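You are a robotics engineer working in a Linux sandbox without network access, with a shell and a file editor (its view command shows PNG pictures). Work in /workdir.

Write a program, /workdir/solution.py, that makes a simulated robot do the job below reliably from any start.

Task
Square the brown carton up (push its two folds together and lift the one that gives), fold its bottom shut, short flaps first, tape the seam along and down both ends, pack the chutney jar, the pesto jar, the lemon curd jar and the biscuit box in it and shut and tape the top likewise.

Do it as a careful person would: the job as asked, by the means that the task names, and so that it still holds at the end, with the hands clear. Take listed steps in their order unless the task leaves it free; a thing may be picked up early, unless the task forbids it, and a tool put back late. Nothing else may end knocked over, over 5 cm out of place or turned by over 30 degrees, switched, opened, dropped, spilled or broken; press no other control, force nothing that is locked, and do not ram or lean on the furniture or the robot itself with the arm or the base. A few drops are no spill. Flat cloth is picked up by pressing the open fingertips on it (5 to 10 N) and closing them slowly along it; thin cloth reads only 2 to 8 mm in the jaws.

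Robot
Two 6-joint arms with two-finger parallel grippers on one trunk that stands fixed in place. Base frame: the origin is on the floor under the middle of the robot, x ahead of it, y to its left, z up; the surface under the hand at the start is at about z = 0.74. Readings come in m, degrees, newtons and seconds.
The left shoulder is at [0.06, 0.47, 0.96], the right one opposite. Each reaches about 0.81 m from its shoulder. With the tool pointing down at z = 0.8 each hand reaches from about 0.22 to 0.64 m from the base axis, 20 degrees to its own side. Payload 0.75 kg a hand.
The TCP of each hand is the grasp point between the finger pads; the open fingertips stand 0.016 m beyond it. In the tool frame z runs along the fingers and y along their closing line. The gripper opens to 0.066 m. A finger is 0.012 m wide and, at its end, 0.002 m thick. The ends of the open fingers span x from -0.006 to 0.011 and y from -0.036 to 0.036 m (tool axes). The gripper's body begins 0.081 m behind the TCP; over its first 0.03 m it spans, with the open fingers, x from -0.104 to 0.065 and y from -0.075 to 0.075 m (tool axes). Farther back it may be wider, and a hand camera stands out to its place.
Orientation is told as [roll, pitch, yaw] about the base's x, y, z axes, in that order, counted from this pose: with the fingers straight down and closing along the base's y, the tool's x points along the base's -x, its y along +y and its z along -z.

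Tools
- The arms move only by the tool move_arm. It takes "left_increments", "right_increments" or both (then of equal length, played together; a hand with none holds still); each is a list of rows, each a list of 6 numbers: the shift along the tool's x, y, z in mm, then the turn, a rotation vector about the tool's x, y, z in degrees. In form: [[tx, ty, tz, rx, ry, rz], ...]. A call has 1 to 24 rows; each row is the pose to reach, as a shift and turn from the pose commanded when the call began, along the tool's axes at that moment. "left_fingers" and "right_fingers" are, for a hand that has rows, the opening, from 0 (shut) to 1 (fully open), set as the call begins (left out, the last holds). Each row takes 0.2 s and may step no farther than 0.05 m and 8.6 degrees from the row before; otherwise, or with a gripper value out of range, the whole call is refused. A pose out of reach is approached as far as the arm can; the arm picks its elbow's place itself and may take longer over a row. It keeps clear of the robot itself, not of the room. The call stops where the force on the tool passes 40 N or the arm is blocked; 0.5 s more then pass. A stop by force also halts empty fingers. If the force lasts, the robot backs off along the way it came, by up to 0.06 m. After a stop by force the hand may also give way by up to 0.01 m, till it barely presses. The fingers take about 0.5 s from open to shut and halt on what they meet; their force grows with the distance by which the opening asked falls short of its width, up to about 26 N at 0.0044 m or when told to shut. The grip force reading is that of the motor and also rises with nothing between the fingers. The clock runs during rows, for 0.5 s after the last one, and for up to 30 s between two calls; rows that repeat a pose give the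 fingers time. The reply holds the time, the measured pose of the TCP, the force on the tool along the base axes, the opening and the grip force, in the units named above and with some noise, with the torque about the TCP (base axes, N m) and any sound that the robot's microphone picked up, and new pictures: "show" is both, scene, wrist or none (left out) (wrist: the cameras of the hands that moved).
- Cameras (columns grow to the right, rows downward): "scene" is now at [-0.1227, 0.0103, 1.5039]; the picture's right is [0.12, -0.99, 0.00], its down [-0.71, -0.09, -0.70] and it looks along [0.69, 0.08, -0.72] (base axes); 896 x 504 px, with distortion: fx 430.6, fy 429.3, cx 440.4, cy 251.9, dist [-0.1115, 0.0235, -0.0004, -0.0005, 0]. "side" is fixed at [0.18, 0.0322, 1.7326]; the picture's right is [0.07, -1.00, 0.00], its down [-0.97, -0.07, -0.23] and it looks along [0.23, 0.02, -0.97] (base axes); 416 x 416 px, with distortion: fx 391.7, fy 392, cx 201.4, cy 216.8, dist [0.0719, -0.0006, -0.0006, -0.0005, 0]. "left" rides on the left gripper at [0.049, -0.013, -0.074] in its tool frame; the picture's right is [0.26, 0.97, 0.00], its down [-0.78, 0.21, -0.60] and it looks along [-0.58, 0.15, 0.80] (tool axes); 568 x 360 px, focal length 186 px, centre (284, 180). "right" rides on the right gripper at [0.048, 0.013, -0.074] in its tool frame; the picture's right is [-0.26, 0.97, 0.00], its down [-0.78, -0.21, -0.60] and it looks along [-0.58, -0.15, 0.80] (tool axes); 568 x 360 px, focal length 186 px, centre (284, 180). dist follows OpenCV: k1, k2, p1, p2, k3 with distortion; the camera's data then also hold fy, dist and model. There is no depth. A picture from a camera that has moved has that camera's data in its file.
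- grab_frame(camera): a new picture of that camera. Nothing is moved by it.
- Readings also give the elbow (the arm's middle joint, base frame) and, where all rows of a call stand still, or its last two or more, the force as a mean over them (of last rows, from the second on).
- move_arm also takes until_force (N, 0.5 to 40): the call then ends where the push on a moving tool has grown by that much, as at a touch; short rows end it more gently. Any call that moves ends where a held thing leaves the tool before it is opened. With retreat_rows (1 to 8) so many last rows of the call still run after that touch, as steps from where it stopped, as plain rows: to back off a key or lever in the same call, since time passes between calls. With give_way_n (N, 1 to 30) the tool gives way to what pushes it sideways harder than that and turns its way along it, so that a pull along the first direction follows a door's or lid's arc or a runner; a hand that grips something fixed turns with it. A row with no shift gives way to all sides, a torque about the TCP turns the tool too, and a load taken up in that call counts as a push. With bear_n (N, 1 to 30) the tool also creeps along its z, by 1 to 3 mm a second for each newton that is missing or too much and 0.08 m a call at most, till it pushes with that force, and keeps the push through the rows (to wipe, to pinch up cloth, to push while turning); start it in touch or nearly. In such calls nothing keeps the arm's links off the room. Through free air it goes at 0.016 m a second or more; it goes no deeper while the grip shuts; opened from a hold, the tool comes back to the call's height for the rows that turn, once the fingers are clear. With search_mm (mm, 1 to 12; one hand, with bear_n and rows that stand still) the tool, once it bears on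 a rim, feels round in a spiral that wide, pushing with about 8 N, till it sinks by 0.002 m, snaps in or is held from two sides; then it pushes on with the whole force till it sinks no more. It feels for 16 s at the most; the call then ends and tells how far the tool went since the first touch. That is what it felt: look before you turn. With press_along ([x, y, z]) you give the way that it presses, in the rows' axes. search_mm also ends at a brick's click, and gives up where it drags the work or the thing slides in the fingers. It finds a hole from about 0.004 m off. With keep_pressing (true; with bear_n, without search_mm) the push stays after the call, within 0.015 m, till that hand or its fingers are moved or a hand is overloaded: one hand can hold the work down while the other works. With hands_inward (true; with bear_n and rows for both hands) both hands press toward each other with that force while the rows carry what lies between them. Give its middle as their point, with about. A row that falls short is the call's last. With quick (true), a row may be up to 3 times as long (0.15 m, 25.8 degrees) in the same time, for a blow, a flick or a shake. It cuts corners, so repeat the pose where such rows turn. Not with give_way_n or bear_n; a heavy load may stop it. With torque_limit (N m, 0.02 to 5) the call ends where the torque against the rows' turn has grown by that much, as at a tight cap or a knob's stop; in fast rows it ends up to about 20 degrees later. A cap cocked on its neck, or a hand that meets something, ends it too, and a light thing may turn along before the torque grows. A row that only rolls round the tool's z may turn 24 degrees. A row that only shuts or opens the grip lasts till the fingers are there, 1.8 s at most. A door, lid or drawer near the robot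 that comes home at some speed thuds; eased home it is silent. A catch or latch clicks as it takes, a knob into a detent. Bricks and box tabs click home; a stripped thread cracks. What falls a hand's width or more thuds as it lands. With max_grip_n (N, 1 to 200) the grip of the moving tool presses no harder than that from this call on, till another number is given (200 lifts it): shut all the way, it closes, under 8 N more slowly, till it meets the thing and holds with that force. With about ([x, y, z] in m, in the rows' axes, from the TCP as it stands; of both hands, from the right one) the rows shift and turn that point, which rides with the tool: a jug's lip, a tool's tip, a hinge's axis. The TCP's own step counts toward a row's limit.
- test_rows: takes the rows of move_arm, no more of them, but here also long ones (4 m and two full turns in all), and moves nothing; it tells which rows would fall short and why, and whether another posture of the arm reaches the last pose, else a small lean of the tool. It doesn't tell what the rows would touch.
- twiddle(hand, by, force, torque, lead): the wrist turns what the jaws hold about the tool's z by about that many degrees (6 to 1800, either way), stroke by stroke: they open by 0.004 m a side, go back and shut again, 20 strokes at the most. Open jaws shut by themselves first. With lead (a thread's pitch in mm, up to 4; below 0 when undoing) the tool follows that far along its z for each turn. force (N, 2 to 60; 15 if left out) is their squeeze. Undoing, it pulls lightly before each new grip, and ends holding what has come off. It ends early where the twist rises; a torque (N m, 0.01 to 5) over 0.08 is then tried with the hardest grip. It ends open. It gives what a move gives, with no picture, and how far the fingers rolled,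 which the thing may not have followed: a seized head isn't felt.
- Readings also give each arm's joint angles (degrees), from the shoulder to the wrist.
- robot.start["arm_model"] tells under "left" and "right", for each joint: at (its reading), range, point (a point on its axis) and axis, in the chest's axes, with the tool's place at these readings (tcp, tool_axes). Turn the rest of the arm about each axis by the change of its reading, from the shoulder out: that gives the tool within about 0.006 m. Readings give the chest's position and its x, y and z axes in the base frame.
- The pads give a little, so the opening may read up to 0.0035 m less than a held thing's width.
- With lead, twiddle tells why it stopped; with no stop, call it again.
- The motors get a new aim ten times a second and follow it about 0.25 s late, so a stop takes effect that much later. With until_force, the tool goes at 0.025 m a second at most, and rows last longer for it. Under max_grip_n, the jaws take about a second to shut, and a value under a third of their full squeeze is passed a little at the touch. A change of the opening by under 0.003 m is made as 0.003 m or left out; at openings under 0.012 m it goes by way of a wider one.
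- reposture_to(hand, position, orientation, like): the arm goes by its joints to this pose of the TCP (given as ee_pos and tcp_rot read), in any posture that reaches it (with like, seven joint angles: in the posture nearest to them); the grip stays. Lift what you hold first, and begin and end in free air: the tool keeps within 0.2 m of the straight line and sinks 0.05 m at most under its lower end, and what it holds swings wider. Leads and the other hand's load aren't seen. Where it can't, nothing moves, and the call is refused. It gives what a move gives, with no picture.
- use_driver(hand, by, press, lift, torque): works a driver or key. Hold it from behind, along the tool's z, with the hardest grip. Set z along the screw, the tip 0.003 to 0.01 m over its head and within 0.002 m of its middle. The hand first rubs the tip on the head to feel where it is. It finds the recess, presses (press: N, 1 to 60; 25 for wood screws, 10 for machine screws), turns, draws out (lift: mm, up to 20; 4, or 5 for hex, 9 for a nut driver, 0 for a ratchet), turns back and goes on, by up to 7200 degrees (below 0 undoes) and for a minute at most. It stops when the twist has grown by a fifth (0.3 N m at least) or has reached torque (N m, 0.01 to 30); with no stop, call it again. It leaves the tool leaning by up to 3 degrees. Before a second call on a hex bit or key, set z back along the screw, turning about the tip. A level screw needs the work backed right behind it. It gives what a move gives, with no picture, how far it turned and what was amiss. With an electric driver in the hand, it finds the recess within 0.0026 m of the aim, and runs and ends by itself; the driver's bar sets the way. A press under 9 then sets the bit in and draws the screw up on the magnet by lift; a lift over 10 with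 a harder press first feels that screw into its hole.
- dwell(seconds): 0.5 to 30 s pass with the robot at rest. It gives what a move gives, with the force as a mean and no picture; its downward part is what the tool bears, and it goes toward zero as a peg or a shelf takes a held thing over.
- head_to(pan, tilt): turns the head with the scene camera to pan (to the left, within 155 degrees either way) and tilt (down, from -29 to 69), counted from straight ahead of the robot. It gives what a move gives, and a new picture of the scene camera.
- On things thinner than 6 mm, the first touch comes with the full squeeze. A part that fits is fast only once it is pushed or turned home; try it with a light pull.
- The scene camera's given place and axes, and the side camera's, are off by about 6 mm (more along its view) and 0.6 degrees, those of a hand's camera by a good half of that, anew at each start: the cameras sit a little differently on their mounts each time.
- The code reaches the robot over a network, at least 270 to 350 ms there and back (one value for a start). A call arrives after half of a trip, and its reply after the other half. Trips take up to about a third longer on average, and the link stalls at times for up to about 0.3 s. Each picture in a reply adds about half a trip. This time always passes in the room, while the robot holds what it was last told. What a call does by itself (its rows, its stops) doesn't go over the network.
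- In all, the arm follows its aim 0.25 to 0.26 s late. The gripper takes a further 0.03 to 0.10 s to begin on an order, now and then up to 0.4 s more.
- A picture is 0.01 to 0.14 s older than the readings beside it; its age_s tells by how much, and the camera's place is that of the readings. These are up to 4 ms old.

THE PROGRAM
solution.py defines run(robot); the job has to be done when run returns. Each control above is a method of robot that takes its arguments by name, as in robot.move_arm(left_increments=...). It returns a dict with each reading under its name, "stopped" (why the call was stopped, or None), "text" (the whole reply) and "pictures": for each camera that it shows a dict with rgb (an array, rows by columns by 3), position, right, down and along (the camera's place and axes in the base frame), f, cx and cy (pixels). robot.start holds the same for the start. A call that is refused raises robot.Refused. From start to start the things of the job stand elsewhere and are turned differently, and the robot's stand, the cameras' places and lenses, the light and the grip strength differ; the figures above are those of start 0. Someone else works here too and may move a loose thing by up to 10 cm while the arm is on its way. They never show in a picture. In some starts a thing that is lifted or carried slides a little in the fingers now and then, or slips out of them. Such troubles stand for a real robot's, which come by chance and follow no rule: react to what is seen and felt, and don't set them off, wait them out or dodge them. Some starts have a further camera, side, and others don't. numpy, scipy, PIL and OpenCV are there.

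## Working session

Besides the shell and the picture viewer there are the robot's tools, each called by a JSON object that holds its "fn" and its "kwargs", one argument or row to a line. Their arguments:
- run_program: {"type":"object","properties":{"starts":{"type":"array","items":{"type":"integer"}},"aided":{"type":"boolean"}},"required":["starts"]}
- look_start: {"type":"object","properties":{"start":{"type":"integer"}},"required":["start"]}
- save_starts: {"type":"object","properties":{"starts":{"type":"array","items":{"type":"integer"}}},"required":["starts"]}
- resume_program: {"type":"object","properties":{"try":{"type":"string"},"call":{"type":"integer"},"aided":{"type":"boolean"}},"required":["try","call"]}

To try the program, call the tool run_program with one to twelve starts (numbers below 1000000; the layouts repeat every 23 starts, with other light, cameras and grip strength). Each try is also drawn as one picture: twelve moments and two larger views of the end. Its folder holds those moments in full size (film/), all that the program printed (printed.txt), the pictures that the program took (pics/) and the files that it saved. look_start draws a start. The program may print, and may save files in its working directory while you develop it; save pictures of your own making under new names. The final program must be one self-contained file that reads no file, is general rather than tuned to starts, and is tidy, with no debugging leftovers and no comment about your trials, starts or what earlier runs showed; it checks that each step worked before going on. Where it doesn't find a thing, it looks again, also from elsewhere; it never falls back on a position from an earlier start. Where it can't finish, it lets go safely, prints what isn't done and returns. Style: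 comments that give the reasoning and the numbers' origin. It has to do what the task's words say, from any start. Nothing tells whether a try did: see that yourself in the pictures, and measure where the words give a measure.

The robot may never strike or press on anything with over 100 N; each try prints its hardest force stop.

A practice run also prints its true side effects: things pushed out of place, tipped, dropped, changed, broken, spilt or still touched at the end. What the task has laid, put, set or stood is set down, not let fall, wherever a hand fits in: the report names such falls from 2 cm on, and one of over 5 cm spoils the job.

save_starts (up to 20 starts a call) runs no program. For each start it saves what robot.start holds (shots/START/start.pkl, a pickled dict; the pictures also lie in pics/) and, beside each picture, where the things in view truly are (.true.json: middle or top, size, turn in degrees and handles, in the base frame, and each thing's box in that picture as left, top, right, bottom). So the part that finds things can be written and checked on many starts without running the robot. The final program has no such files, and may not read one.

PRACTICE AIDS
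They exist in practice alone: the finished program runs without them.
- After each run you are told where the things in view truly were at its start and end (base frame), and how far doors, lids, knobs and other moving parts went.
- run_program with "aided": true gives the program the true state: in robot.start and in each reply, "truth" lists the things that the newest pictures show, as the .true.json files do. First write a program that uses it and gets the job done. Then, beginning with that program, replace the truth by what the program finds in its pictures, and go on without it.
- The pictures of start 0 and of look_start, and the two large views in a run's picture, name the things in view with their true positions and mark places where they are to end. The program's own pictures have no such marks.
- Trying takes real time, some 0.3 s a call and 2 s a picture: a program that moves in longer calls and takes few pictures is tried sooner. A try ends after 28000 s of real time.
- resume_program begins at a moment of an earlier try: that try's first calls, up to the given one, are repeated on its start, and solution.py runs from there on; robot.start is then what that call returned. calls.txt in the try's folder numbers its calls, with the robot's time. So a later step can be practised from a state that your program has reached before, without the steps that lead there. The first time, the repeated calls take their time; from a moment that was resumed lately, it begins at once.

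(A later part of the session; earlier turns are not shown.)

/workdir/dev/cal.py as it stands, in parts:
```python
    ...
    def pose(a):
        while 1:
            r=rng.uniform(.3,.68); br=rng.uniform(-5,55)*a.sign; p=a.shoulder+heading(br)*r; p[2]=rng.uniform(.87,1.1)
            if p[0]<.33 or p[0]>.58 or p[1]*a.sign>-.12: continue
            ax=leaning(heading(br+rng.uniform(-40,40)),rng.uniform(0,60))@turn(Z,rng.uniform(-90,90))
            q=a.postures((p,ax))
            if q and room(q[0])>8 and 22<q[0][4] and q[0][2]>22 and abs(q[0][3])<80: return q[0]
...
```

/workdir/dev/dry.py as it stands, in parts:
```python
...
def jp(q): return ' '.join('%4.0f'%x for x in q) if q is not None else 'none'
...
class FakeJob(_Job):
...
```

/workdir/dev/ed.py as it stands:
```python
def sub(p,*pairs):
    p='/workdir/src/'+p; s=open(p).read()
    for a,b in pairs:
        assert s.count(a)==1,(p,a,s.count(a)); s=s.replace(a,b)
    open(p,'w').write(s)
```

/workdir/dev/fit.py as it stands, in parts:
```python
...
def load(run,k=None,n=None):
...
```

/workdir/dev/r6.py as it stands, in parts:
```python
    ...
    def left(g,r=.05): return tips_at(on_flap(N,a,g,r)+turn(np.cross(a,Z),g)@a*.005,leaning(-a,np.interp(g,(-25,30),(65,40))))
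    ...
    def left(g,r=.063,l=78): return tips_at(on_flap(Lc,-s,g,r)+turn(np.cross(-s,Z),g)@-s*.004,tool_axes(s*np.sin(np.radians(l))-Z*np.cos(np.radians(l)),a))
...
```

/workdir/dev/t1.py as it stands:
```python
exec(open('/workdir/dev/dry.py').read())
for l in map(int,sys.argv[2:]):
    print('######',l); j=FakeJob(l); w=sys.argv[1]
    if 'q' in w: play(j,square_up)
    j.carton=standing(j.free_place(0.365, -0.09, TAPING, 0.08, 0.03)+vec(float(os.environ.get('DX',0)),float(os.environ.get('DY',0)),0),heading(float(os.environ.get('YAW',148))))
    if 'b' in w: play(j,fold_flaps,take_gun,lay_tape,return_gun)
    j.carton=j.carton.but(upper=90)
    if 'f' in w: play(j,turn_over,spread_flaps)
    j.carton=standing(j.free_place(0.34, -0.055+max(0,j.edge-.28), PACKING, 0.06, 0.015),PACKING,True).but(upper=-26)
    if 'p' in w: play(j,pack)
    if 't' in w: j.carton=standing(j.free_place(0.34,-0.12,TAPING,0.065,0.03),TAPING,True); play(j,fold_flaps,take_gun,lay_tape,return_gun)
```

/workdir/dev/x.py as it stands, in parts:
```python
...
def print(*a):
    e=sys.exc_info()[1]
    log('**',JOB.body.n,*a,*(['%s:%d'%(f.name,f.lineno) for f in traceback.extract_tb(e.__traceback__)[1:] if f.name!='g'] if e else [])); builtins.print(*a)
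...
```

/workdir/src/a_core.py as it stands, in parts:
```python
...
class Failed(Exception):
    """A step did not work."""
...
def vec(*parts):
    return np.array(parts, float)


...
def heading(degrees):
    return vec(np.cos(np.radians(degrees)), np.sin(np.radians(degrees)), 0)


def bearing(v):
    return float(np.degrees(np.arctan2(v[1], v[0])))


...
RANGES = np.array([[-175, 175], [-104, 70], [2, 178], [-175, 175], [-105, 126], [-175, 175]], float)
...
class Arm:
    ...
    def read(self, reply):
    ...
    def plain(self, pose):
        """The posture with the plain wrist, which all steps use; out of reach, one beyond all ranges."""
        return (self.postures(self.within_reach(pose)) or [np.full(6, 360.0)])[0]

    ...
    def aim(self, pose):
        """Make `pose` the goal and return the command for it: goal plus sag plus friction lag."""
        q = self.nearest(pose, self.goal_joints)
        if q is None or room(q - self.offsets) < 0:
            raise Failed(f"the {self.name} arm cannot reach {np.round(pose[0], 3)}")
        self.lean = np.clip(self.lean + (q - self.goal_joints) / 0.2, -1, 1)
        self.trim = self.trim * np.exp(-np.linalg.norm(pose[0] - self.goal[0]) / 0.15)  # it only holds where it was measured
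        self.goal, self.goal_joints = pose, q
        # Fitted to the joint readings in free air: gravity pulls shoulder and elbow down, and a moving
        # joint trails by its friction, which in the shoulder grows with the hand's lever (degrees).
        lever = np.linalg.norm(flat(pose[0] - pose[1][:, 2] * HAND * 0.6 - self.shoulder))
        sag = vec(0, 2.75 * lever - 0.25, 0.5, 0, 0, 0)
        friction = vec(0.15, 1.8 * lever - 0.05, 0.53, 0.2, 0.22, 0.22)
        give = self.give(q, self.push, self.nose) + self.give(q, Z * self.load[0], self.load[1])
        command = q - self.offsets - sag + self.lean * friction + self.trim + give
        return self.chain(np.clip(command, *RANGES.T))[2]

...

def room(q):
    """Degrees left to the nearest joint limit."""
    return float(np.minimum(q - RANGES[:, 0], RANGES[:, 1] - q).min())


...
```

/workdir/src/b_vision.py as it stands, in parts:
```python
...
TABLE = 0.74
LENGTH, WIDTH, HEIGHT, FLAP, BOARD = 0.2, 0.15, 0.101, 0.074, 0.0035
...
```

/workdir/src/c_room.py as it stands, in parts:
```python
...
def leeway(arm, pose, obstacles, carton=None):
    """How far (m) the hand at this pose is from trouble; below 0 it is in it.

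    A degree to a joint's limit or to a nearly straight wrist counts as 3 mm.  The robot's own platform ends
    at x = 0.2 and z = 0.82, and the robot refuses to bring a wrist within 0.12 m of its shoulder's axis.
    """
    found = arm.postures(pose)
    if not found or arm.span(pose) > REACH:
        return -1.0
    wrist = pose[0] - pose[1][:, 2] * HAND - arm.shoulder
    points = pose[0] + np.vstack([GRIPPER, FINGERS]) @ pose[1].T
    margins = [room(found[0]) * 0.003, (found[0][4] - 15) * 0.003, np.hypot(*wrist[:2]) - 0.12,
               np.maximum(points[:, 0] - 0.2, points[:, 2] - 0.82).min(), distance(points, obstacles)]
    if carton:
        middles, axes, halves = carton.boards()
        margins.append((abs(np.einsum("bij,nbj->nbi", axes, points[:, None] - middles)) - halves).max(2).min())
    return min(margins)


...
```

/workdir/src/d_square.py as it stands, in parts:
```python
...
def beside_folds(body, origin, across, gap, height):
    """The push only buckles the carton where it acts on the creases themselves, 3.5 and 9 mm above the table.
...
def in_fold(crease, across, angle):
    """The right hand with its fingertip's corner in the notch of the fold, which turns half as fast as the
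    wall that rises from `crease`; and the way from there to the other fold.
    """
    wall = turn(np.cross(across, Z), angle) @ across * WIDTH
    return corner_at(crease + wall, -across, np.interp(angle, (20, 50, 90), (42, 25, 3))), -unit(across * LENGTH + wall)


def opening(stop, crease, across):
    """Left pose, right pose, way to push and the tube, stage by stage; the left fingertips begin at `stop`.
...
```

```bash
cd /workdir; cat > /tmp/sq2.py <<'E'
exec(open('/workdir/dev/dry.py').read())
j=FakeJob(13); B=j.body; R=B.right
for o,a in ((vec(.405,-.072,TABLE),heading(-106)),(vec(.41,-.095,TABLE),heading(-105)),(vec(.38,-.125,TABLE),heading(-105))):
    print(o,bearing(a))
    for gap,h in((.014,.12),(.014,.03),(.014,0),(0,0),(-.02,0),(-.04,0),(-.06,0),(-.09,0)):
        p=beside_folds(B,o,a,gap,h)[R]; print(gap,h,p[0],jp(R.plain(p)))
    cr=o+a*(LENGTH/2-.035)
    for ang in(2,10,21,32,44): p=in_fold(cr,a,ang)[0]; print('fold',ang,p[0],jp(R.plain(p)))
    for st in opening(o-a*(LENGTH/2+.03),cr,a): print('open',jp(B.left.plain(st[0])),'|',jp(R.plain(st[1])))
E
python3 /tmp/sq2.py; python3 - <<'E'
import pickle,glob,numpy as np
np.set_printoptions(precision=1,suppress=True)
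O=[]
for f in glob.glob('/workdir/runs/1[23]*/hist.pkl'):
    try:
        h=pickle.load(open(f,'rb')); 
        import re
    except Exception as e: continue
E
python3 - <<'E'
import pickle,numpy as np
D=pickle.load(open('/tmp/chk.pkl','rb'))
O={d['run'].split('start')[1]:d['errors']['right'][6:] for d in D if d['cal']}
O=np.array(list(O.values())); print(len(O),O.std(0).round(1),O.min(0).round(1),O.max(0).round(1))
E
```

```text
[ 0.405 -0.072  0.74 ] -106.0
0.014 0.12 [ 0.328 -0.34   0.876]    0   -2  145   65   45 -125
0.014 0.03 [ 0.328 -0.34   0.786]    0   19  146   89   40 -157
0.014 0 [ 0.328 -0.34   0.756]    0   27  145   97   40 -168
0 0 [ 0.332 -0.327  0.756]    4   27  144   99   40 -167
-0.02 0 [ 0.337 -0.308  0.756]    8   27  143  103   39 -165
-0.04 0 [ 0.343 -0.288  0.756]   12   28  141  105   38 -163
-0.06 0 [ 0.348 -0.269  0.756]   16   28  139  107   36 -161
-0.09 0 [ 0.357 -0.24   0.756]   21   29  135  110   34 -158
fold 2 [ 0.342 -0.293  0.753]   11   28  141  105   38 -165
fold 10 [ 0.342 -0.291  0.774]   12   23  142  100   37 -158
fold 21 [ 0.344 -0.284  0.802]   13   17  141   92   35 -146
fold 32 [ 0.348 -0.27   0.829]   19   10  138   71   30 -118
fold 44 [ 0.354 -0.251  0.855]   26    6  131   44   31  -85
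open   43   54   64   16   56  -71 |   25    5  131   41   32  -82
open   44   54   66   24   49  -58 |   14   18  109   32   52  -96
open   44   51   77   44   35  -58 |   17   32   79   20   71  -98
open   43   52   81   66   34  -76 |   26   30   77    8   72  -84
open   44   51   77   44   35  -58 |   17   32   79   20   71  -98
open   47   51   71   20   41  -37 |   11   36   78   28   71 -107
open   49   52   67    8   47  -28 |    6   43   75   36   73 -116
[ 0.41  -0.095  0.74 ] -105.00000000000001
0.014 0.12 [ 0.338 -0.365  0.876]   -6   -0  142   61   49 -126
0.014 0.03 [ 0.338 -0.365  0.786]   -6   20  143   81   42 -155
0.014 0 [ 0.338 -0.365  0.756]   -6   27  142   88   41 -164
0 0 [ 0.341 -0.351  0.756]   -2   27  142   90   41 -164
-0.02 0 [ 0.347 -0.332  0.756]    2   28  141   94   40 -163
-0.04 0 [ 0.352 -0.312  0.756]    6   28  139   97   39 -161
-0.06 0 [ 0.357 -0.293  0.756]   10   28  138   99   38 -159
-0.09 0 [ 0.365 -0.264  0.756]   16   29  135  102   36 -156
fold 2 [ 0.35  -0.317  0.753]    5   29  140   97   39 -162
fold 10 [ 0.351 -0.315  0.774]    6   24  140   92   39 -156
fold 21 [ 0.353 -0.308  0.802]    8   17  140   85   38 -145
fold 32 [ 0.357 -0.294  0.829]   14   10  137   67   33 -120
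fold 44 [ 0.362 -0.274  0.855]   21    6  131   44   34  -90
open   45   58   56   15   59  -67 |   20    5  131   41   35  -88
open   46   57   59   23   52  -54 |   11   18  109   31   53 -100
open   46   54   70   41   36  -52 |   14   32   80   19   71 -100
open   44   55   74   62   34  -69 |   24   29   79    8   72  -87
open   46   54   70   41   36  -52 |   14   32   80   19   71 -100
open   48   55   64   18   44  -34 |    9   36   78   27   72 -109
open   50   56   59    7   51  -26 |    4   44   75   35   75 -118
[ 0.38  -0.125  0.74 ] -105.00000000000001
0.014 0.12 [ 0.308 -0.395  0.876]  -14   -4  147   57   53 -131
0.014 0.03 [ 0.308 -0.395  0.786]  -14   18  148   76   44 -160
0.014 0 [ 0.308 -0.395  0.756]  -14   26  147   84   42 -170
0 0 [ 0.311 -0.381  0.756]  -11   26  147   87   42 -170
-0.02 0 [ 0.317 -0.362  0.756]   -5   26  147   92   41 -170
-0.04 0 [ 0.322 -0.342  0.756]   -0   27  146   96   41 -169
-0.06 0 [ 0.327 -0.323  0.756]    4   27  145  100   40 -167
-0.09 0 [ 0.335 -0.294  0.756]   11   27  142  104   38 -165
fold 2 [ 0.32  -0.347  0.753]   -2   27  146   96   41 -170
fold 10 [ 0.321 -0.345  0.774]   -1   22  147   91   41 -163
fold 21 [ 0.323 -0.338  0.802]    1   14  147   84   40 -151
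fold 32 [ 0.327 -0.324  0.829]    8    6  144   68   35 -126
fold 44 [ 0.332 -0.304  0.855]   17    1  139   47   34  -96
open   49   58   56   15   59  -62 |   16   -1  139   43   35  -94
open   50   58   58   22   51  -49 |    7   13  117   32   52 -105
open   50   54   70   39   34  -47 |   11   25   91   20   68 -105
open   49   55   74   62   31  -66 |   22   22   90    8   67  -89
open   50   54   70   39   34  -47 |   11   25   91   20   68 -105
open   53   56   62   16   44  -28 |    6   30   89   27   69 -114
open   54   58   56    6   52  -21 |    0   38   85   35   72 -124
36 [0.7 0.2 0.3 2.  1.3 2.4] [-1.8 -0.5 -0.2 -3.  -2.7 -5. ] [1.2 0.4 0.8 4.7 2.  6.8]
```

```bash
cd /workdir; python3 - <<'E'
exec(open('/workdir/dev/ed.py').read())
sub('a_core.py',('''        if q is None or room(q - self.offsets) < 0:
            raise Failed(f"the {self.name} arm cannot reach {np.round(pose[0], 3)}")
        self.lean''','''        if q is None or room(q - self.offsets, roll=8) < 0:  # rolled that much short, the fingertips are 1 mm off
            raise Failed(f"the {self.name} arm cannot reach {np.round(pose[0], 3)}")
        self.lean'''),('''def room(q):
    """Degrees left to the nearest joint limit."""
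    return float(np.minimum(q - RANGES[:, 0], RANGES[:, 1] - q).min())
''','''def room(q, roll=0):
    """Degrees left to the nearest joint limit, if the last joint may fall short by `roll`."""
    return float((np.minimum(q - RANGES[:, 0], RANGES[:, 1] - q) + np.eye(6)[5] * roll).min())
'''))
E
cat mk.sh; cat dev/x.py; cat dev/w.py; cat L TR
```

```text
#!/bin/bash
cd /workdir; cat src/*.py dev/hooks.py "$@" > solution.py; python3 -m py_compile solution.py
WATCH=()
def marked(name):
    f=globals()[name]
    def g(job,*a):
        job.mark(name+"'"*sum(t.rstrip("'")==name for t in job.hist)); return f(job,*a)
    g.__name__=name; globals()[name]=g; return f,g
_m=dict(marked(n) for n in 'get_ready square_up lift_tube fold_flaps fold_short_flaps fold_left_flap fold_right_flap take_gun lay_tape check_tape turn_over spread_flaps pack let_go'.split())
STAGES=tuple((_m.get(s,s),n) for s,n in STAGES)
def print(*a):
    e=sys.exc_info()[1]
    log('**',JOB.body.n,*a,*(['%s:%d'%(f.name,f.lineno) for f in traceback.extract_tb(e.__traceback__)[1:] if f.name!='g'] if e else [])); builtins.print(*a)
def run(robot,resume=None):
    """resume=(run, mark, index of the stage, steps to finish that stage with)"""
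    global JOB; JOB=job=Job(robot); first=0
    try:
        if resume:
            job.restore(*resume[:2]); first=resume[2]
            if len(resume)>3:
                try:
                    for s in resume[3]: s(job)
                    first+=1
                except Failed as e: print(e); let_go(job); look_again(job,STAGES[first][0])
        for stage,name in STAGES[first:LAST]:
            if not see_through(job,stage,name): print('NOT DONE',name); break
        else: print('ALL DONE')
    except Exception as e: print('CRASH',repr(e))
    job.mark('end'); job.peek('end')
    if QUIET: job.body.call('head_to',pan=150,tilt=-25)
LAST=None; QUIET=True
WATCH=('lay_tape',)
#!/bin/bash
# L [run-prefix] [grep pattern]
r=${1:-$(ls /workdir/runs | sort | tail -1 | cut -c1-3)}
for d in /workdir/runs/$r*/; do echo "---- $(basename $d)"; grep -E -- "${2:-.}" $d/log.txt | tail -${N:-200} | cut -c1-${W:-190}; done; date +%H:%M
#!/bin/bash
# TR run from to : trace lines joined with their truth
awk -v a=$2 -v b=$3 '/^[0-9]/{on=($1>=a&&$1<=b); if(on) printf "\n%s",$0; next} on{sub(/^ +/," "); printf "%s",$0} END{print ""}' /workdir/runs/$1/trace.txt | sed -E "s/ q5 [-0-9]+//g; s/ g(0\.[0-9]|6[56]\.[0-9])//g; ${SED:-}" | cut -c1-${W:-230}
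```

```bash
cd /workdir; echo "LAST=2" > dev/u12.py; ./mk.sh dev/x.py dev/u12.py
```

```text
(no output)
```

{"fn": "run_program", "kwargs": {
  "starts": [243],
  "aided": true
}}

```text
start 243: the program ran to its end; ended at 343 s after 195 calls; force stops 0; side effects: none; picture: runs/139_start243/film.png
truly, at the start (base frame, m): chutney jar middle [0.603, 0.229, 0.778], turned 101.0 degrees; brown carton inside top [0.394, -0.067, 0.818], turned -83.0 degrees; pesto jar middle [0.528, 0.204, 0.778], turned 110.0 degrees; lemon curd jar middle [0.452, 0.178, 0.778], turned 119.0 degrees; biscuit box middle [0.376, 0.153, 0.774], turned 109.0 degrees; brown carton left bottom flap middle [0.351, -0.047, 0.748], turned to 0.0 degrees (shut 90.0, open 0.0); brown carton front bottom flap middle [0.35, -0.073, 0.742], turned to 0.0 degrees (shut 90.0, open 0.0); brown carton left wall middle [0.436, -0.037, 0.748], turned to 2.0 degrees (shut 90.0, open 0.0); brown carton back bottom flap middle [0.368, -0.222, 0.751], turned to 0.0 degrees (shut 90.0, open 0.0); brown carton back wall middle [0.456, -0.211, 0.751], turned to 178.0 degrees (shut 90.0, open 0.0); brown carton left top flap middle [0.52, -0.027, 0.748], turned to 0.0 degrees (shut 90.0, open 0.0); brown carton front top flap middle [0.527, -0.052, 0.742], turned to 0.0 degrees (shut 90.0, open 0.0); brown carton back top flap middle [0.545, -0.2, 0.751], turned to 0.0 degrees (shut 90.0, open 0.0); pantry tray middle [0.482, 0.188, 0.746], turned 109.0 degrees
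truly, at the end (base frame, m): brown carton middle [0.42, -0.028, 0.866], turned 148.0 degrees; chutney jar middle [0.603, 0.229, 0.778], turned 101.0 degrees; brown carton inside top [0.378, -0.093, 0.911], turned 148.0 degrees; pesto jar middle [0.528, 0.204, 0.778], turned 110.0 degrees; lemon curd jar middle [0.452, 0.178, 0.778], turned 119.0 degrees; biscuit box middle [0.376, 0.153, 0.774], turned 109.0 degrees; brown carton back bottom flap middle [0.322, -0.148, 0.955], turned to -1.5 degrees (shut 90.0, open 0.0); brown carton back wall middle [0.323, -0.147, 0.866], turned to 96.8 degrees (shut 90.0, open 0.0); brown carton left bottom flap middle [0.458, -0.143, 0.951], turned to -1.4 degrees (shut 90.0, open 0.0); brown carton front bottom flap middle [0.422, -0.024, 0.955], turned to -6.5 degrees (shut 90.0, open 0.0); brown carton left wall middle [0.457, -0.142, 0.866], turned to 83.2 degrees (shut 90.0, open 0.0); brown carton back top flap middle [0.323, -0.148, 0.778], turned to -0.7 degrees (shut 90.0, open 0.0); brown carton right top flap middle [0.286, -0.033, 0.782], turned to 0.9 degrees (shut 90.0, open 0.0); brown carton left top flap middle [0.458, -0.143, 0.782], turned to -1.3 degrees (shut 90.0, open 0.0); brown carton front top flap middle [0.419, -0.029, 0.778], turned to 1.3 degrees (shut 90.0, open 0.0); pantry tray middle [0.482, 0.188, 0.746], turned 109.0 degrees
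truly, parts that move: brown carton left bottom flap turns from 90 (shut) to 0 (open) degrees: 0 at the start, -1.7 to 0.7 on the way, -1.4 at the end; brown carton front bottom flap turns from 90 (shut) to 0 (open) degrees: 0 at the start, -54.9 to 4.5 on the way, -6.5 at the end; brown carton left wall turns from 90 (shut) to 0 (open) degrees: 2 at the start, 2 to 135 on the way, 83.2 at the end; brown carton back bottom flap turns from 90 (shut) to 0 (open) degrees: 0 at the start, -12.6 to 0 on the way, -1.5 at the end; brown carton back wall turns from 90 (shut) to 0 (open) degrees: 178 at the start, 45 to 178 on the way, 96.8 at the end; brown carton left top flap turns from 90 (shut) to 0 (open) degrees: 0 at the start, -1.3 to 0 on the way, -1.3 at the end; brown carton front top flap turns from 90 (shut) to 0 (open) degrees: 0 at the start, 0 to 2 on the way, 1.3 at the end; brown carton back top flap turns from 90 (shut) to 0 (open) degrees: 0 at the start, -0.7 to 0 on the way, -0.7 at the end
ALL DONE
```

```bash
cd /workdir; ./L 139 '\*\*|pop_open|open_tube' | head -30; ./TR 139_start243 70 125 | cut -c1-170
```

```text
---- 139_start243
#90 open_tube:1278 sh(96) T (389 -175 746) yaw -107 tilt 90 c2 u(0 0 0 -0) | d(-0 1 -0) r(-0 -0 0) c-0 u(-1 0 1 0)
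#114 pop_open:1244 sh(93) T (378 -170 746) yaw -107 tilt 90 c2 u(0 0 0 -0) | d(-0 2 -0) r(-0 -0 0) c-0 u(0 0 1 -0)
#152 open_tube:1278 sh(97) T (475 -160 778) yaw -78 tilt 90 c27 u(0 1 0 0) | d(1 2 -1) r(0 0 1) c0 u(-0 0 1 -0)
** 193 ALL DONE
01:32

71 calibrate:1044 r(323 -151 949) lag(-0 0 3) F(0 7 -4)
73 calibrate:1044 r(282 -71 918) lag(-0 -1 1) F(-1 -8 1)
75 calibrate:1044 r(309 -91 952) lag(-1 -1 1) F(-1 -9 0)
77 calibrate:1044 r(507 -194 975) lag(-4 3 -3) F(5 2 -1)
79 calibrate:1044 r(430 -182 911) lag(-1 1 2) F(8 1 -3)
80 calibrate:1044 r(430 -182 911) lag(-1 1 2) F(6 3 -2)
82 calibrate:1046 r(300 -269 1066) lag(-1 -1 -0) F(2 0 -3)
86 survey:969 l(370 470 1067) lag(1 0 -2) F(-5 -0 -2) r(372 -469 1067) lag(-0 -1 -1) F(1 0 1)
91 open_tube:1281 r(298 -270 1066) lag(1 0 -1) F(0 1 1)
93 drag_flat:1206 l(424 -52 849) lag(3 3 1) F(-9 12 -1) r(355 -285 851) lag(-0 1 -1) F(1 1 3)
94 drag_flat:1207 l(425 -50 774) lag(2 1 1) F(-2 2 3) r(357 -284 776) lag(-2 1 -1) F(2 -0 4)
95 drag_flat:1207 l(423 -48 768) lag(3 -1 7) F(-1 1 -3) r(355 -284 774) lag(0 1 1) F(2 1 1)
97 drag_flat:1209 l(425 -50 765) lag(1 1 1) F(0 -2 3) r(354 -284 766) lag(1 1 0) F(0 0 2)
98 drag_flat:1210 l(424 -49 761) lag(2 -0 2) F(2 -3 2) r(353 -284 762) lag(2 1 1) F(1 -0 2)
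99 drag_flat:1210 l(424 -48 758) lag(2 -1 2) F(2 -4 2) r(353 -284 759) lag(2 1 1) F(-0 -1 3)
100 drag_flat:1210 l(424 -48 756) lag(2 -1 1) F(1 -1 2) r(353 -284 755) lag(2 1 2) F(-1 -0 3)
101 drag_flat:1210 l(423 -48 752) lag(3 -1 2) F(-2 4 2) r(353 -283 753) lag(2 -0 1) F(2 1 3)
102 drag_flat:1210 l(424 -48 751) lag(3 -1 -0) F(-7 10 6) r(353 -283 753) lag(2 -0 -2) F(-1 -0 10)
103 drag_flat:1210 l(425 -48 752) lag(2 -1 -4) F(-2 2 10) r(354 -283 752) lag(1 -0 -4) F(-4 -4 20)
104 drag_flat:1212 l(415 -42 756) lag(-5 -0 -8) F(10 -14 -1) r(350 -280 751) lag(-4 1 -3) F(7 2 2)
105 drag_flat:1215 l(412 -41 756) lag(-8 -2 -8) F(7 -8 -2) r(348 -279 751) lag(-6 1 -3) F(7 2 4)
106 drag_flat:1215 l(410 -40 755) lag(-9 -4 -7) F(10 -12 -1) r(344 -278 751) lag(-4 1 -3) F(7 2 1)
107 drag_flat:1217 l(410 -41 767) lag(0 1 -2) F(1 -2 -4) r(343 -277 760) lag(1 -1 1) F(1 1 -5)
108 drag_flat:1219 l(411 -40 868) lag(-1 -0 -3) F(1 -2 -4) r(344 -277 861) lag(-0 -1 0) F(0 1 -5)
109 drag_flat:1220 l(298 271 1066) lag(0 -1 0) F(5 -5 3) r(299 -269 1067) lag(-0 -1 -2) F(0 0 -4)
111 pop_open:1242 l(434 17 862) lag(-1 2 -0) F(-9 9 1) r(324 -355 864) lag(-1 1 0) F(1 -1 3)
112 pop_open:1243 l(430 20 771) lag(3 -1 1) F(1 -1 3) r(323 -355 774) lag(-0 1 -0) F(-3 0 2)
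113 pop_open:1243 l(432 17 772) lag(1 1 -1) F(-9 9 1) r(325 -353 774) lag(-2 -1 0) F(-4 0 3)
115 pop_open:1246 l(434 16 754) lag(-0 2 -3) F(2 -2 2) r(325 -353 755) lag(-3 -0 -1) F(-3 0 4)
116 pop_open:1246 l(432 19 747) lag(2 -1 4) F(-2 3 3) r(324 -354 753) lag(-1 -0 1) F(1 1 3)
117 pop_open:1247 l(431 20 744) lag(2 -1 4) F(-1 1 3) r(323 -354 750) lag(0 0 2) F(-2 0 4)
118 pop_open:1247 l(430 21 742) lag(3 -2 4) F(-8 8 6) r(324 -353 747) lag(-2 0 1) F(-2 -0 5)
119 pop_open:1247 l(431 20 742) lag(2 -2 1) F(-3 6 9) r(325 -354 747) lag(-2 0 -1) F(-9 -6 19)
120 pop_open:1247 l(431 20 741) lag(2 -1 -2) F(-13 15 14)
121 pop_open:1248 l(431 20 741) lag(2 -1 -4) F(-16 19 19) r(325 -354 747) lag(-2 0 0) F(-3 -3 1)
122 pop_open:1252 r(327 -350 746) lag(-2 3 0) F(-9 -9 10)
123 pop_open:1252 r(330 -341 747) lag(-3 1 -0) F(-2 -0 2)
124 pop_open:1252 r(332 -334 747) lag(-4 1 -1) F(-3 -1 2)
125 pop_open:1252 r(335 -327 746) lag(-4 1 0) F(-3 -1 5)
```

```bash
cd /workdir; python3 - <<'E'
exec(open('/workdir/dev/ed.py').read())
sub('c_room.py',('margins = [room(found[0]) * 0.003, (found','margins = [room(found[0] - arm.offsets) * 0.003, (found'))
E
grep -n "leeway(" src/*.py | cut -c1-170; cat fin.sh; python3 dev/t1.py qbfpt 13 22 2>&1 | grep -E "####|==|FAILED"; ./fin.sh; wc -l solution.py; awk 'length>125' solution.py | wc -l; cat src/h_pack.py
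```

```text
src/c_room.py:53:def leeway(arm, pose, obstacles, carton=None):
src/d_square.py:80:            yield leeway(arm, pose, obstacles)
src/d_square.py:83:            yield leeway(body.right, roof_grasp(stages[-1][3], *stage), obstacles)
src/d_square.py:85:            yield leeway(body.left, pose, obstacles) + 0.005
src/d_square.py:119:        return min(leeway(arm, pose, obstacles) for arm, pose in pads(spots, *frame, 0.02).items())
src/d_square.py:262:        if leeway(right, roof_grasp(tube.but(centre=tube.centre + X * ahead), *ROOF_WAY[-1]), NOTHING) > 0.006:
src/f_tape.py:108:        0.02, leeway(right, rising(0, *grasp), obstacles, job.carton), wrist_room(rising(90, *grasp)))
src/h_pack.py:61:    return min(0.012, *(leeway(job.body.left, (pose[0] + Z * up, pose[1]), obstacles, job.carton) for up in (0, 0.03)))
#!/bin/bash
cd /workdir; cat src/*.py > solution.py; python3 -m py_compile solution.py
###### 13
== square_up done t 141
== fold_flaps done t 288
== take_gun done t 313
== lay_tape done t 419
== return_gun done t 451
== turn_over done t 499
== spread_flaps done t 555
== pack done t 731
== fold_flaps done t 828
== take_gun done t 853
== lay_tape done t 958
== return_gun done t 992
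###### 22
== square_up done t 161
== fold_flaps done t 308
== take_gun done t 333
== lay_tape done t 441
== return_gun done t 471
== turn_over done t 519
== spread_flaps done t 575
== pack done t 772
== fold_flaps done t 869
== take_gun done t 894
== lay_tape done t 1002
== return_gun done t 1032
2448 solution.py
5


# ----------------------------------------------------------------------------
# Packing, by the left hand.
# ----------------------------------------------------------------------------
# Places in the carton: along and across from its middle, then the hand's heading from the seam's, its tilt and
# its roll.  Found by a search for the widest gap (9 mm) between things, fingers, gripper and boards.
JAR_SLOTS = (-0.059, -0.015, -37, 12, -7), (-0.021, 0.034, -95, 21, -1), (0.059, 0.033, -93, 15, 9)
BISCUIT_SLOT = 0.022, -0.033, 1, -1, -9
DEPTH = 0.018  # of the fingertips below a thing's top


class Thing:
    """A jar, or with `way` for its long direction the biscuit box; `top` is the middle of its top."""

    def __init__(self, top, way=None):
        self.top, self.way = top, way
        self.jar = way is None
        self.width, self.height = JAR if self.jar else BISCUITS

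    def near(self, other, within):
        return self.jar == other.jar and np.linalg.norm(self.top - other.top) < within

    def posts(self):
        ends = [self.top] if self.jar else np.linspace(self.top - self.way * 0.025, self.top + self.way * 0.025, 3)
        return posts(ends, 0.027, self.top[2])


def things_in(job, view, around, half):
    """The things near `around` that are not in the carton."""
    found = [*map(Thing, find_jars(view, around, half)), *(Thing(*box) for box in find_biscuits(view, around, half))]
    return [thing for thing in found if (abs((thing.top - job.carton.centre) @ job.carton.axes)[:2] > (0.11, 0.085)).any()]


def sight_things(job):
    """The things still to pack, nearest to the left shoulder first.

    A thing counts once two pictures agree on its place; a pattern on the table shifts between them.
    """
    left, middle = job.body.left, job.tray.mean(0)
    things, seen, packed = [], [], sum(thing.jar for thing in job.packed)
    for swing, back in ((0, 0.14), (25, 0.1), (0, 0.2), (-25, 0.1), (0, 0.05), (25, 0.18)):
        out = turn(Z, swing) @ unit(flat(middle - left.shoulder))
        job.body.travel({left: tips_at(flat(middle) - out * back + Z * 1.0, leaning(out, 10))}, fingers={left: 1})
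        found = things_in(job, job.eyes.look("left"), middle, 0.27)
        for thing in found:
            if any(thing.near(other, 0.007) for other in seen):
                things = [other for other in things if not thing.near(other, 0.04)] + [thing]
        seen += found
        if len(things) + len(job.packed) >= 4 and sum(thing.jar for thing in things) + packed == 3:
            break
    return sorted(things, key=lambda thing: np.linalg.norm(thing.top - left.shoulder))


def holding(top, out, tilt):
    return tips_at(top - Z * DEPTH, leaning(out, tilt))


def elbow_room(job, pose, others):
    obstacles = np.vstack([NOTHING, *(other.posts() for other in others)])
    return min(0.012, *(leeway(job.body.left, (pose[0] + Z * up, pose[1]), obstacles, job.carton) for up in (0, 0.03)))


def thing_grasp(job, thing, tilt, others):
    """How good the best way to take a thing is, and the hand's heading and tilt for it: as near to `tilt` as may be."""
    out = bearing(thing.top - job.body.left.shoulder)
    yaws = range(-60, 61, 10) if thing.jar else [wrap(bearing(thing.way) - out, 180)]
    return max((elbow_room(job, holding(thing.top, heading(out + yaw), lean), others)
                - 0.0004 * abs(lean - tilt) - 0.00003 * abs(yaw - 10), out + yaw, lean)
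               for yaw in yaws for lean in range(tilt - 6, 58, 3))


def look_closely(job, thing, grasp, stand_offs):
    """Correct a thing's place from the first of these distances before the grasp at which the hand's camera knows it."""
    body, left = job.body, job.body.left
    point, axes = grasp
    for stand_off in stand_offs:
        body.travel({left: (point + unit(Z - axes[:, 2]) * stand_off, axes)}, fingers={left: 1})
        body.settle(left)
        for other in things_in(job, job.eyes.look("left"), thing.top, 0.08):
            if thing.near(other, 0.025):
                thing.top, thing.way = other.top, other.way
                return
    raise Failed("a thing is no longer where it was")


def take_thing(job, thing, tilt, others):
    """Look again from ever closer, and grip.  Returns the hand's heading and tilt."""
    body, left = job.body, job.body.left
    _, yaw, lean = thing_grasp(job, thing, tilt, others)
    # From very close and aslant, a few millimetres' error in height distort the plan: then the hand backs off again.
    for stand_offs in ((0.09, 0.12), (0.05, 0.07, 0.09)):
        look_closely(job, thing, holding(thing.top, heading(yaw), lean), stand_offs)
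        if not thing.jar:
            yaw += wrap(bearing(thing.way) - yaw, 180)
    body.move({left: holding(thing.top, heading(yaw), lean)}, step=0.012)
    body.grip({left: 0}, max_grip_n=200 if thing.jar else 12)  # a hard grip would dent the biscuit box
    job.carried = thing, left.goal
    check_hold(left, thing)
    return yaw, lean


def check_hold(arm, thing):
    if abs(arm.gap + 0.0015 - thing.width) > 0.004:
        raise Failed("the left hand has no proper hold of what it is to pack")


def stand(job):
    """Let go of the thing that the left hand has stood on the tray."""
    body, left = job.body, job.body.left
    body.grip({left: 1}, max_grip_n=200)
    job.carried = None
    body.move({left: left.shifted(unit(Z - left.goal[1][:, 2]) * 0.06)})


def put_back(job):
    """Bring the carried thing back to where it was taken, if it is still in the hand."""
    body, left = job.body, job.body.left
    thing, (point, axes) = job.carried
    if left.gap > thing.width / 2:
        if np.linalg.norm(left.goal[0] - point) > 0.02:
            body.move({left: [(flat(left.goal[0]) + Z * 1.0, left.goal[1]), (flat(point) + Z * 1.0, axes)]}, step=0.015)
            body.place({left: (point + Z * 0.03, axes)}, step=0.015)
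            body.feel({left: -Z}, 0.04, lag=0.003)
    stand(job)


def bring_nearer(job, thing, tilt, others):
    """A far thing is only reached with a slanting hand: stand it on the tray's emptied part to take it anew."""
    body, left = job.body, job.body.left
    # A heavy jar is taken with slant to spare: at full stretch the joints' friction can read as 40 N.
    yaw, lean = take_thing(job, thing, tilt + 18 * thing.jar, others)
    obstacles = np.vstack([NOTHING, *(other.posts() for other in others)])

    def merit(top):
        return min(thing_grasp(job, Thing(top, thing.way), tilt, others)[0], distance(top[None] - Z, obstacles) - 0.035,
                   elbow_room(job, holding(top, heading(yaw), lean), others))

    top = max(flat(midline(job.tray, 0.12, 9)) + Z * thing.top[2], key=merit)
    body.move({left: left.shifted(Z * 0.02)}, step=0.007)
    body.move({left: holding(top + Z * 0.02, heading(yaw), lean)}, step=0.02)
    body.move({left: holding(top, heading(yaw), lean)}, step=0.008)
    stand(job)
    thing.top = top


def put_in(job, thing, slot):
    """Carry the held thing over the spread flaps and set it down in its place."""
    body, left = job.body, job.body.left
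    along, across, yaw, tilt, roll = slot

    def hand(up):
        carton = squared(job.carton)
        lean = carton.axes @ turn(Z, yaw) @ turn(X, roll)
        floor = TABLE + 2 * BOARD + 0.001 + thing.width / 2 * abs(np.sin(np.radians(roll)))
        foot = flat(carton.centre) + carton.axes @ vec(along, across, floor + up)
        return tips_at(foot + lean @ Z * (thing.height - DEPTH), lean @ leaning(-X, tilt))

    middle = flat(job.carton.centre)
    near = unit(flat(left.shoulder - middle))
    inward = unit(flat(left.shoulder - left.tips))
    body.move({left: [left.shifted(Z * 0.04), left.shifted(Z * 0.1 + inward * 0.03)]}, step=0.015)
    check_hold(left, thing)
    body.move({left: [(middle + near * 0.22 + Z * 1.0, left.goal[1]),
                      (middle + near * 0.08 + Z * 1.0, hand(0)[1])]}, step=0.02)
    if astray(job.locate(STANDING), for_packing(job)) > 0.03:
        raise Failed("the carton has been moved")
    middle = flat(job.carton.centre)
    body.move({left: (middle * 0.3 + flat(hand(0)[0]) * 0.7 + Z * 0.95, hand(0)[1])}, step=0.015)
    body.place({left: hand(0.085)}, step=0.012)
    check_hold(left, thing)
    body.move({left: hand(0.012)}, step=0.01)
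    body.feel({left: -Z}, 0.024, lag=0.003)
    left.take_stock()  # or the pressing hand would drop onto the thing next to it
    with contextlib.suppress(Stopped):
        body.grip({left: min(1, (thing.width + 0.009) / 0.066)}, max_grip_n=200)
    if left.gap < thing.width + 0.002:
        raise Failed("the fingers do not open inside the carton")
    job.packed.append(thing)
    job.carried = None
    body.move({left: [left.shifted(Z * 0.02 - left.goal[1][:, 2] * 0.02),
                      ((middle + flat(hand(0)[0])) / 2 + Z * 0.94, hand(0)[1]),
                      (middle + near * 0.08 + Z * 0.97, hand(0)[1])]}, step=0.012)
    body.move({left: (middle + near * 0.18 + Z * 1.02, hand(0)[1])})


def pack_next(job):
    things = sight_things(job)
    if not things:
        raise Failed("not all things to pack are to be seen")
    thing, *others = things
    slot = JAR_SLOTS[sum(other.jar for other in job.packed)] if thing.jar else BISCUIT_SLOT
    if thing_grasp(job, thing, slot[3], others)[2] > slot[3] + 6:
        bring_nearer(job, thing, slot[3], others)
    take_thing(job, thing, slot[3], others)
    put_in(job, thing, slot)


def pack(job):
    draw_to(job, for_packing(job))
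    while len(job.packed) < 4:
        pack_next(job)
    job.body.travel({job.body.left: PARKED})
```

```bash
cd /workdir; cp solution.py old/solution_140.py; rm -rf old/src_140; cp -r src old/src_140; python3 dev/tapes.py 138_start2{49,50,51,52,53}; df -h /workdir | tail -1
```

```text
138_start249 1 1 [1.07, 0.99]
138_start250 1 1 [1.06, 0.99]
138_start251 1 3 [1.06, 0.99, 0.99, 0.99]
138_start252 1 1 [1.06, 0.99]
138_start253 1 1 [1.06, 0.99]
/dev/vda        252G   15G   67G  19% /
```

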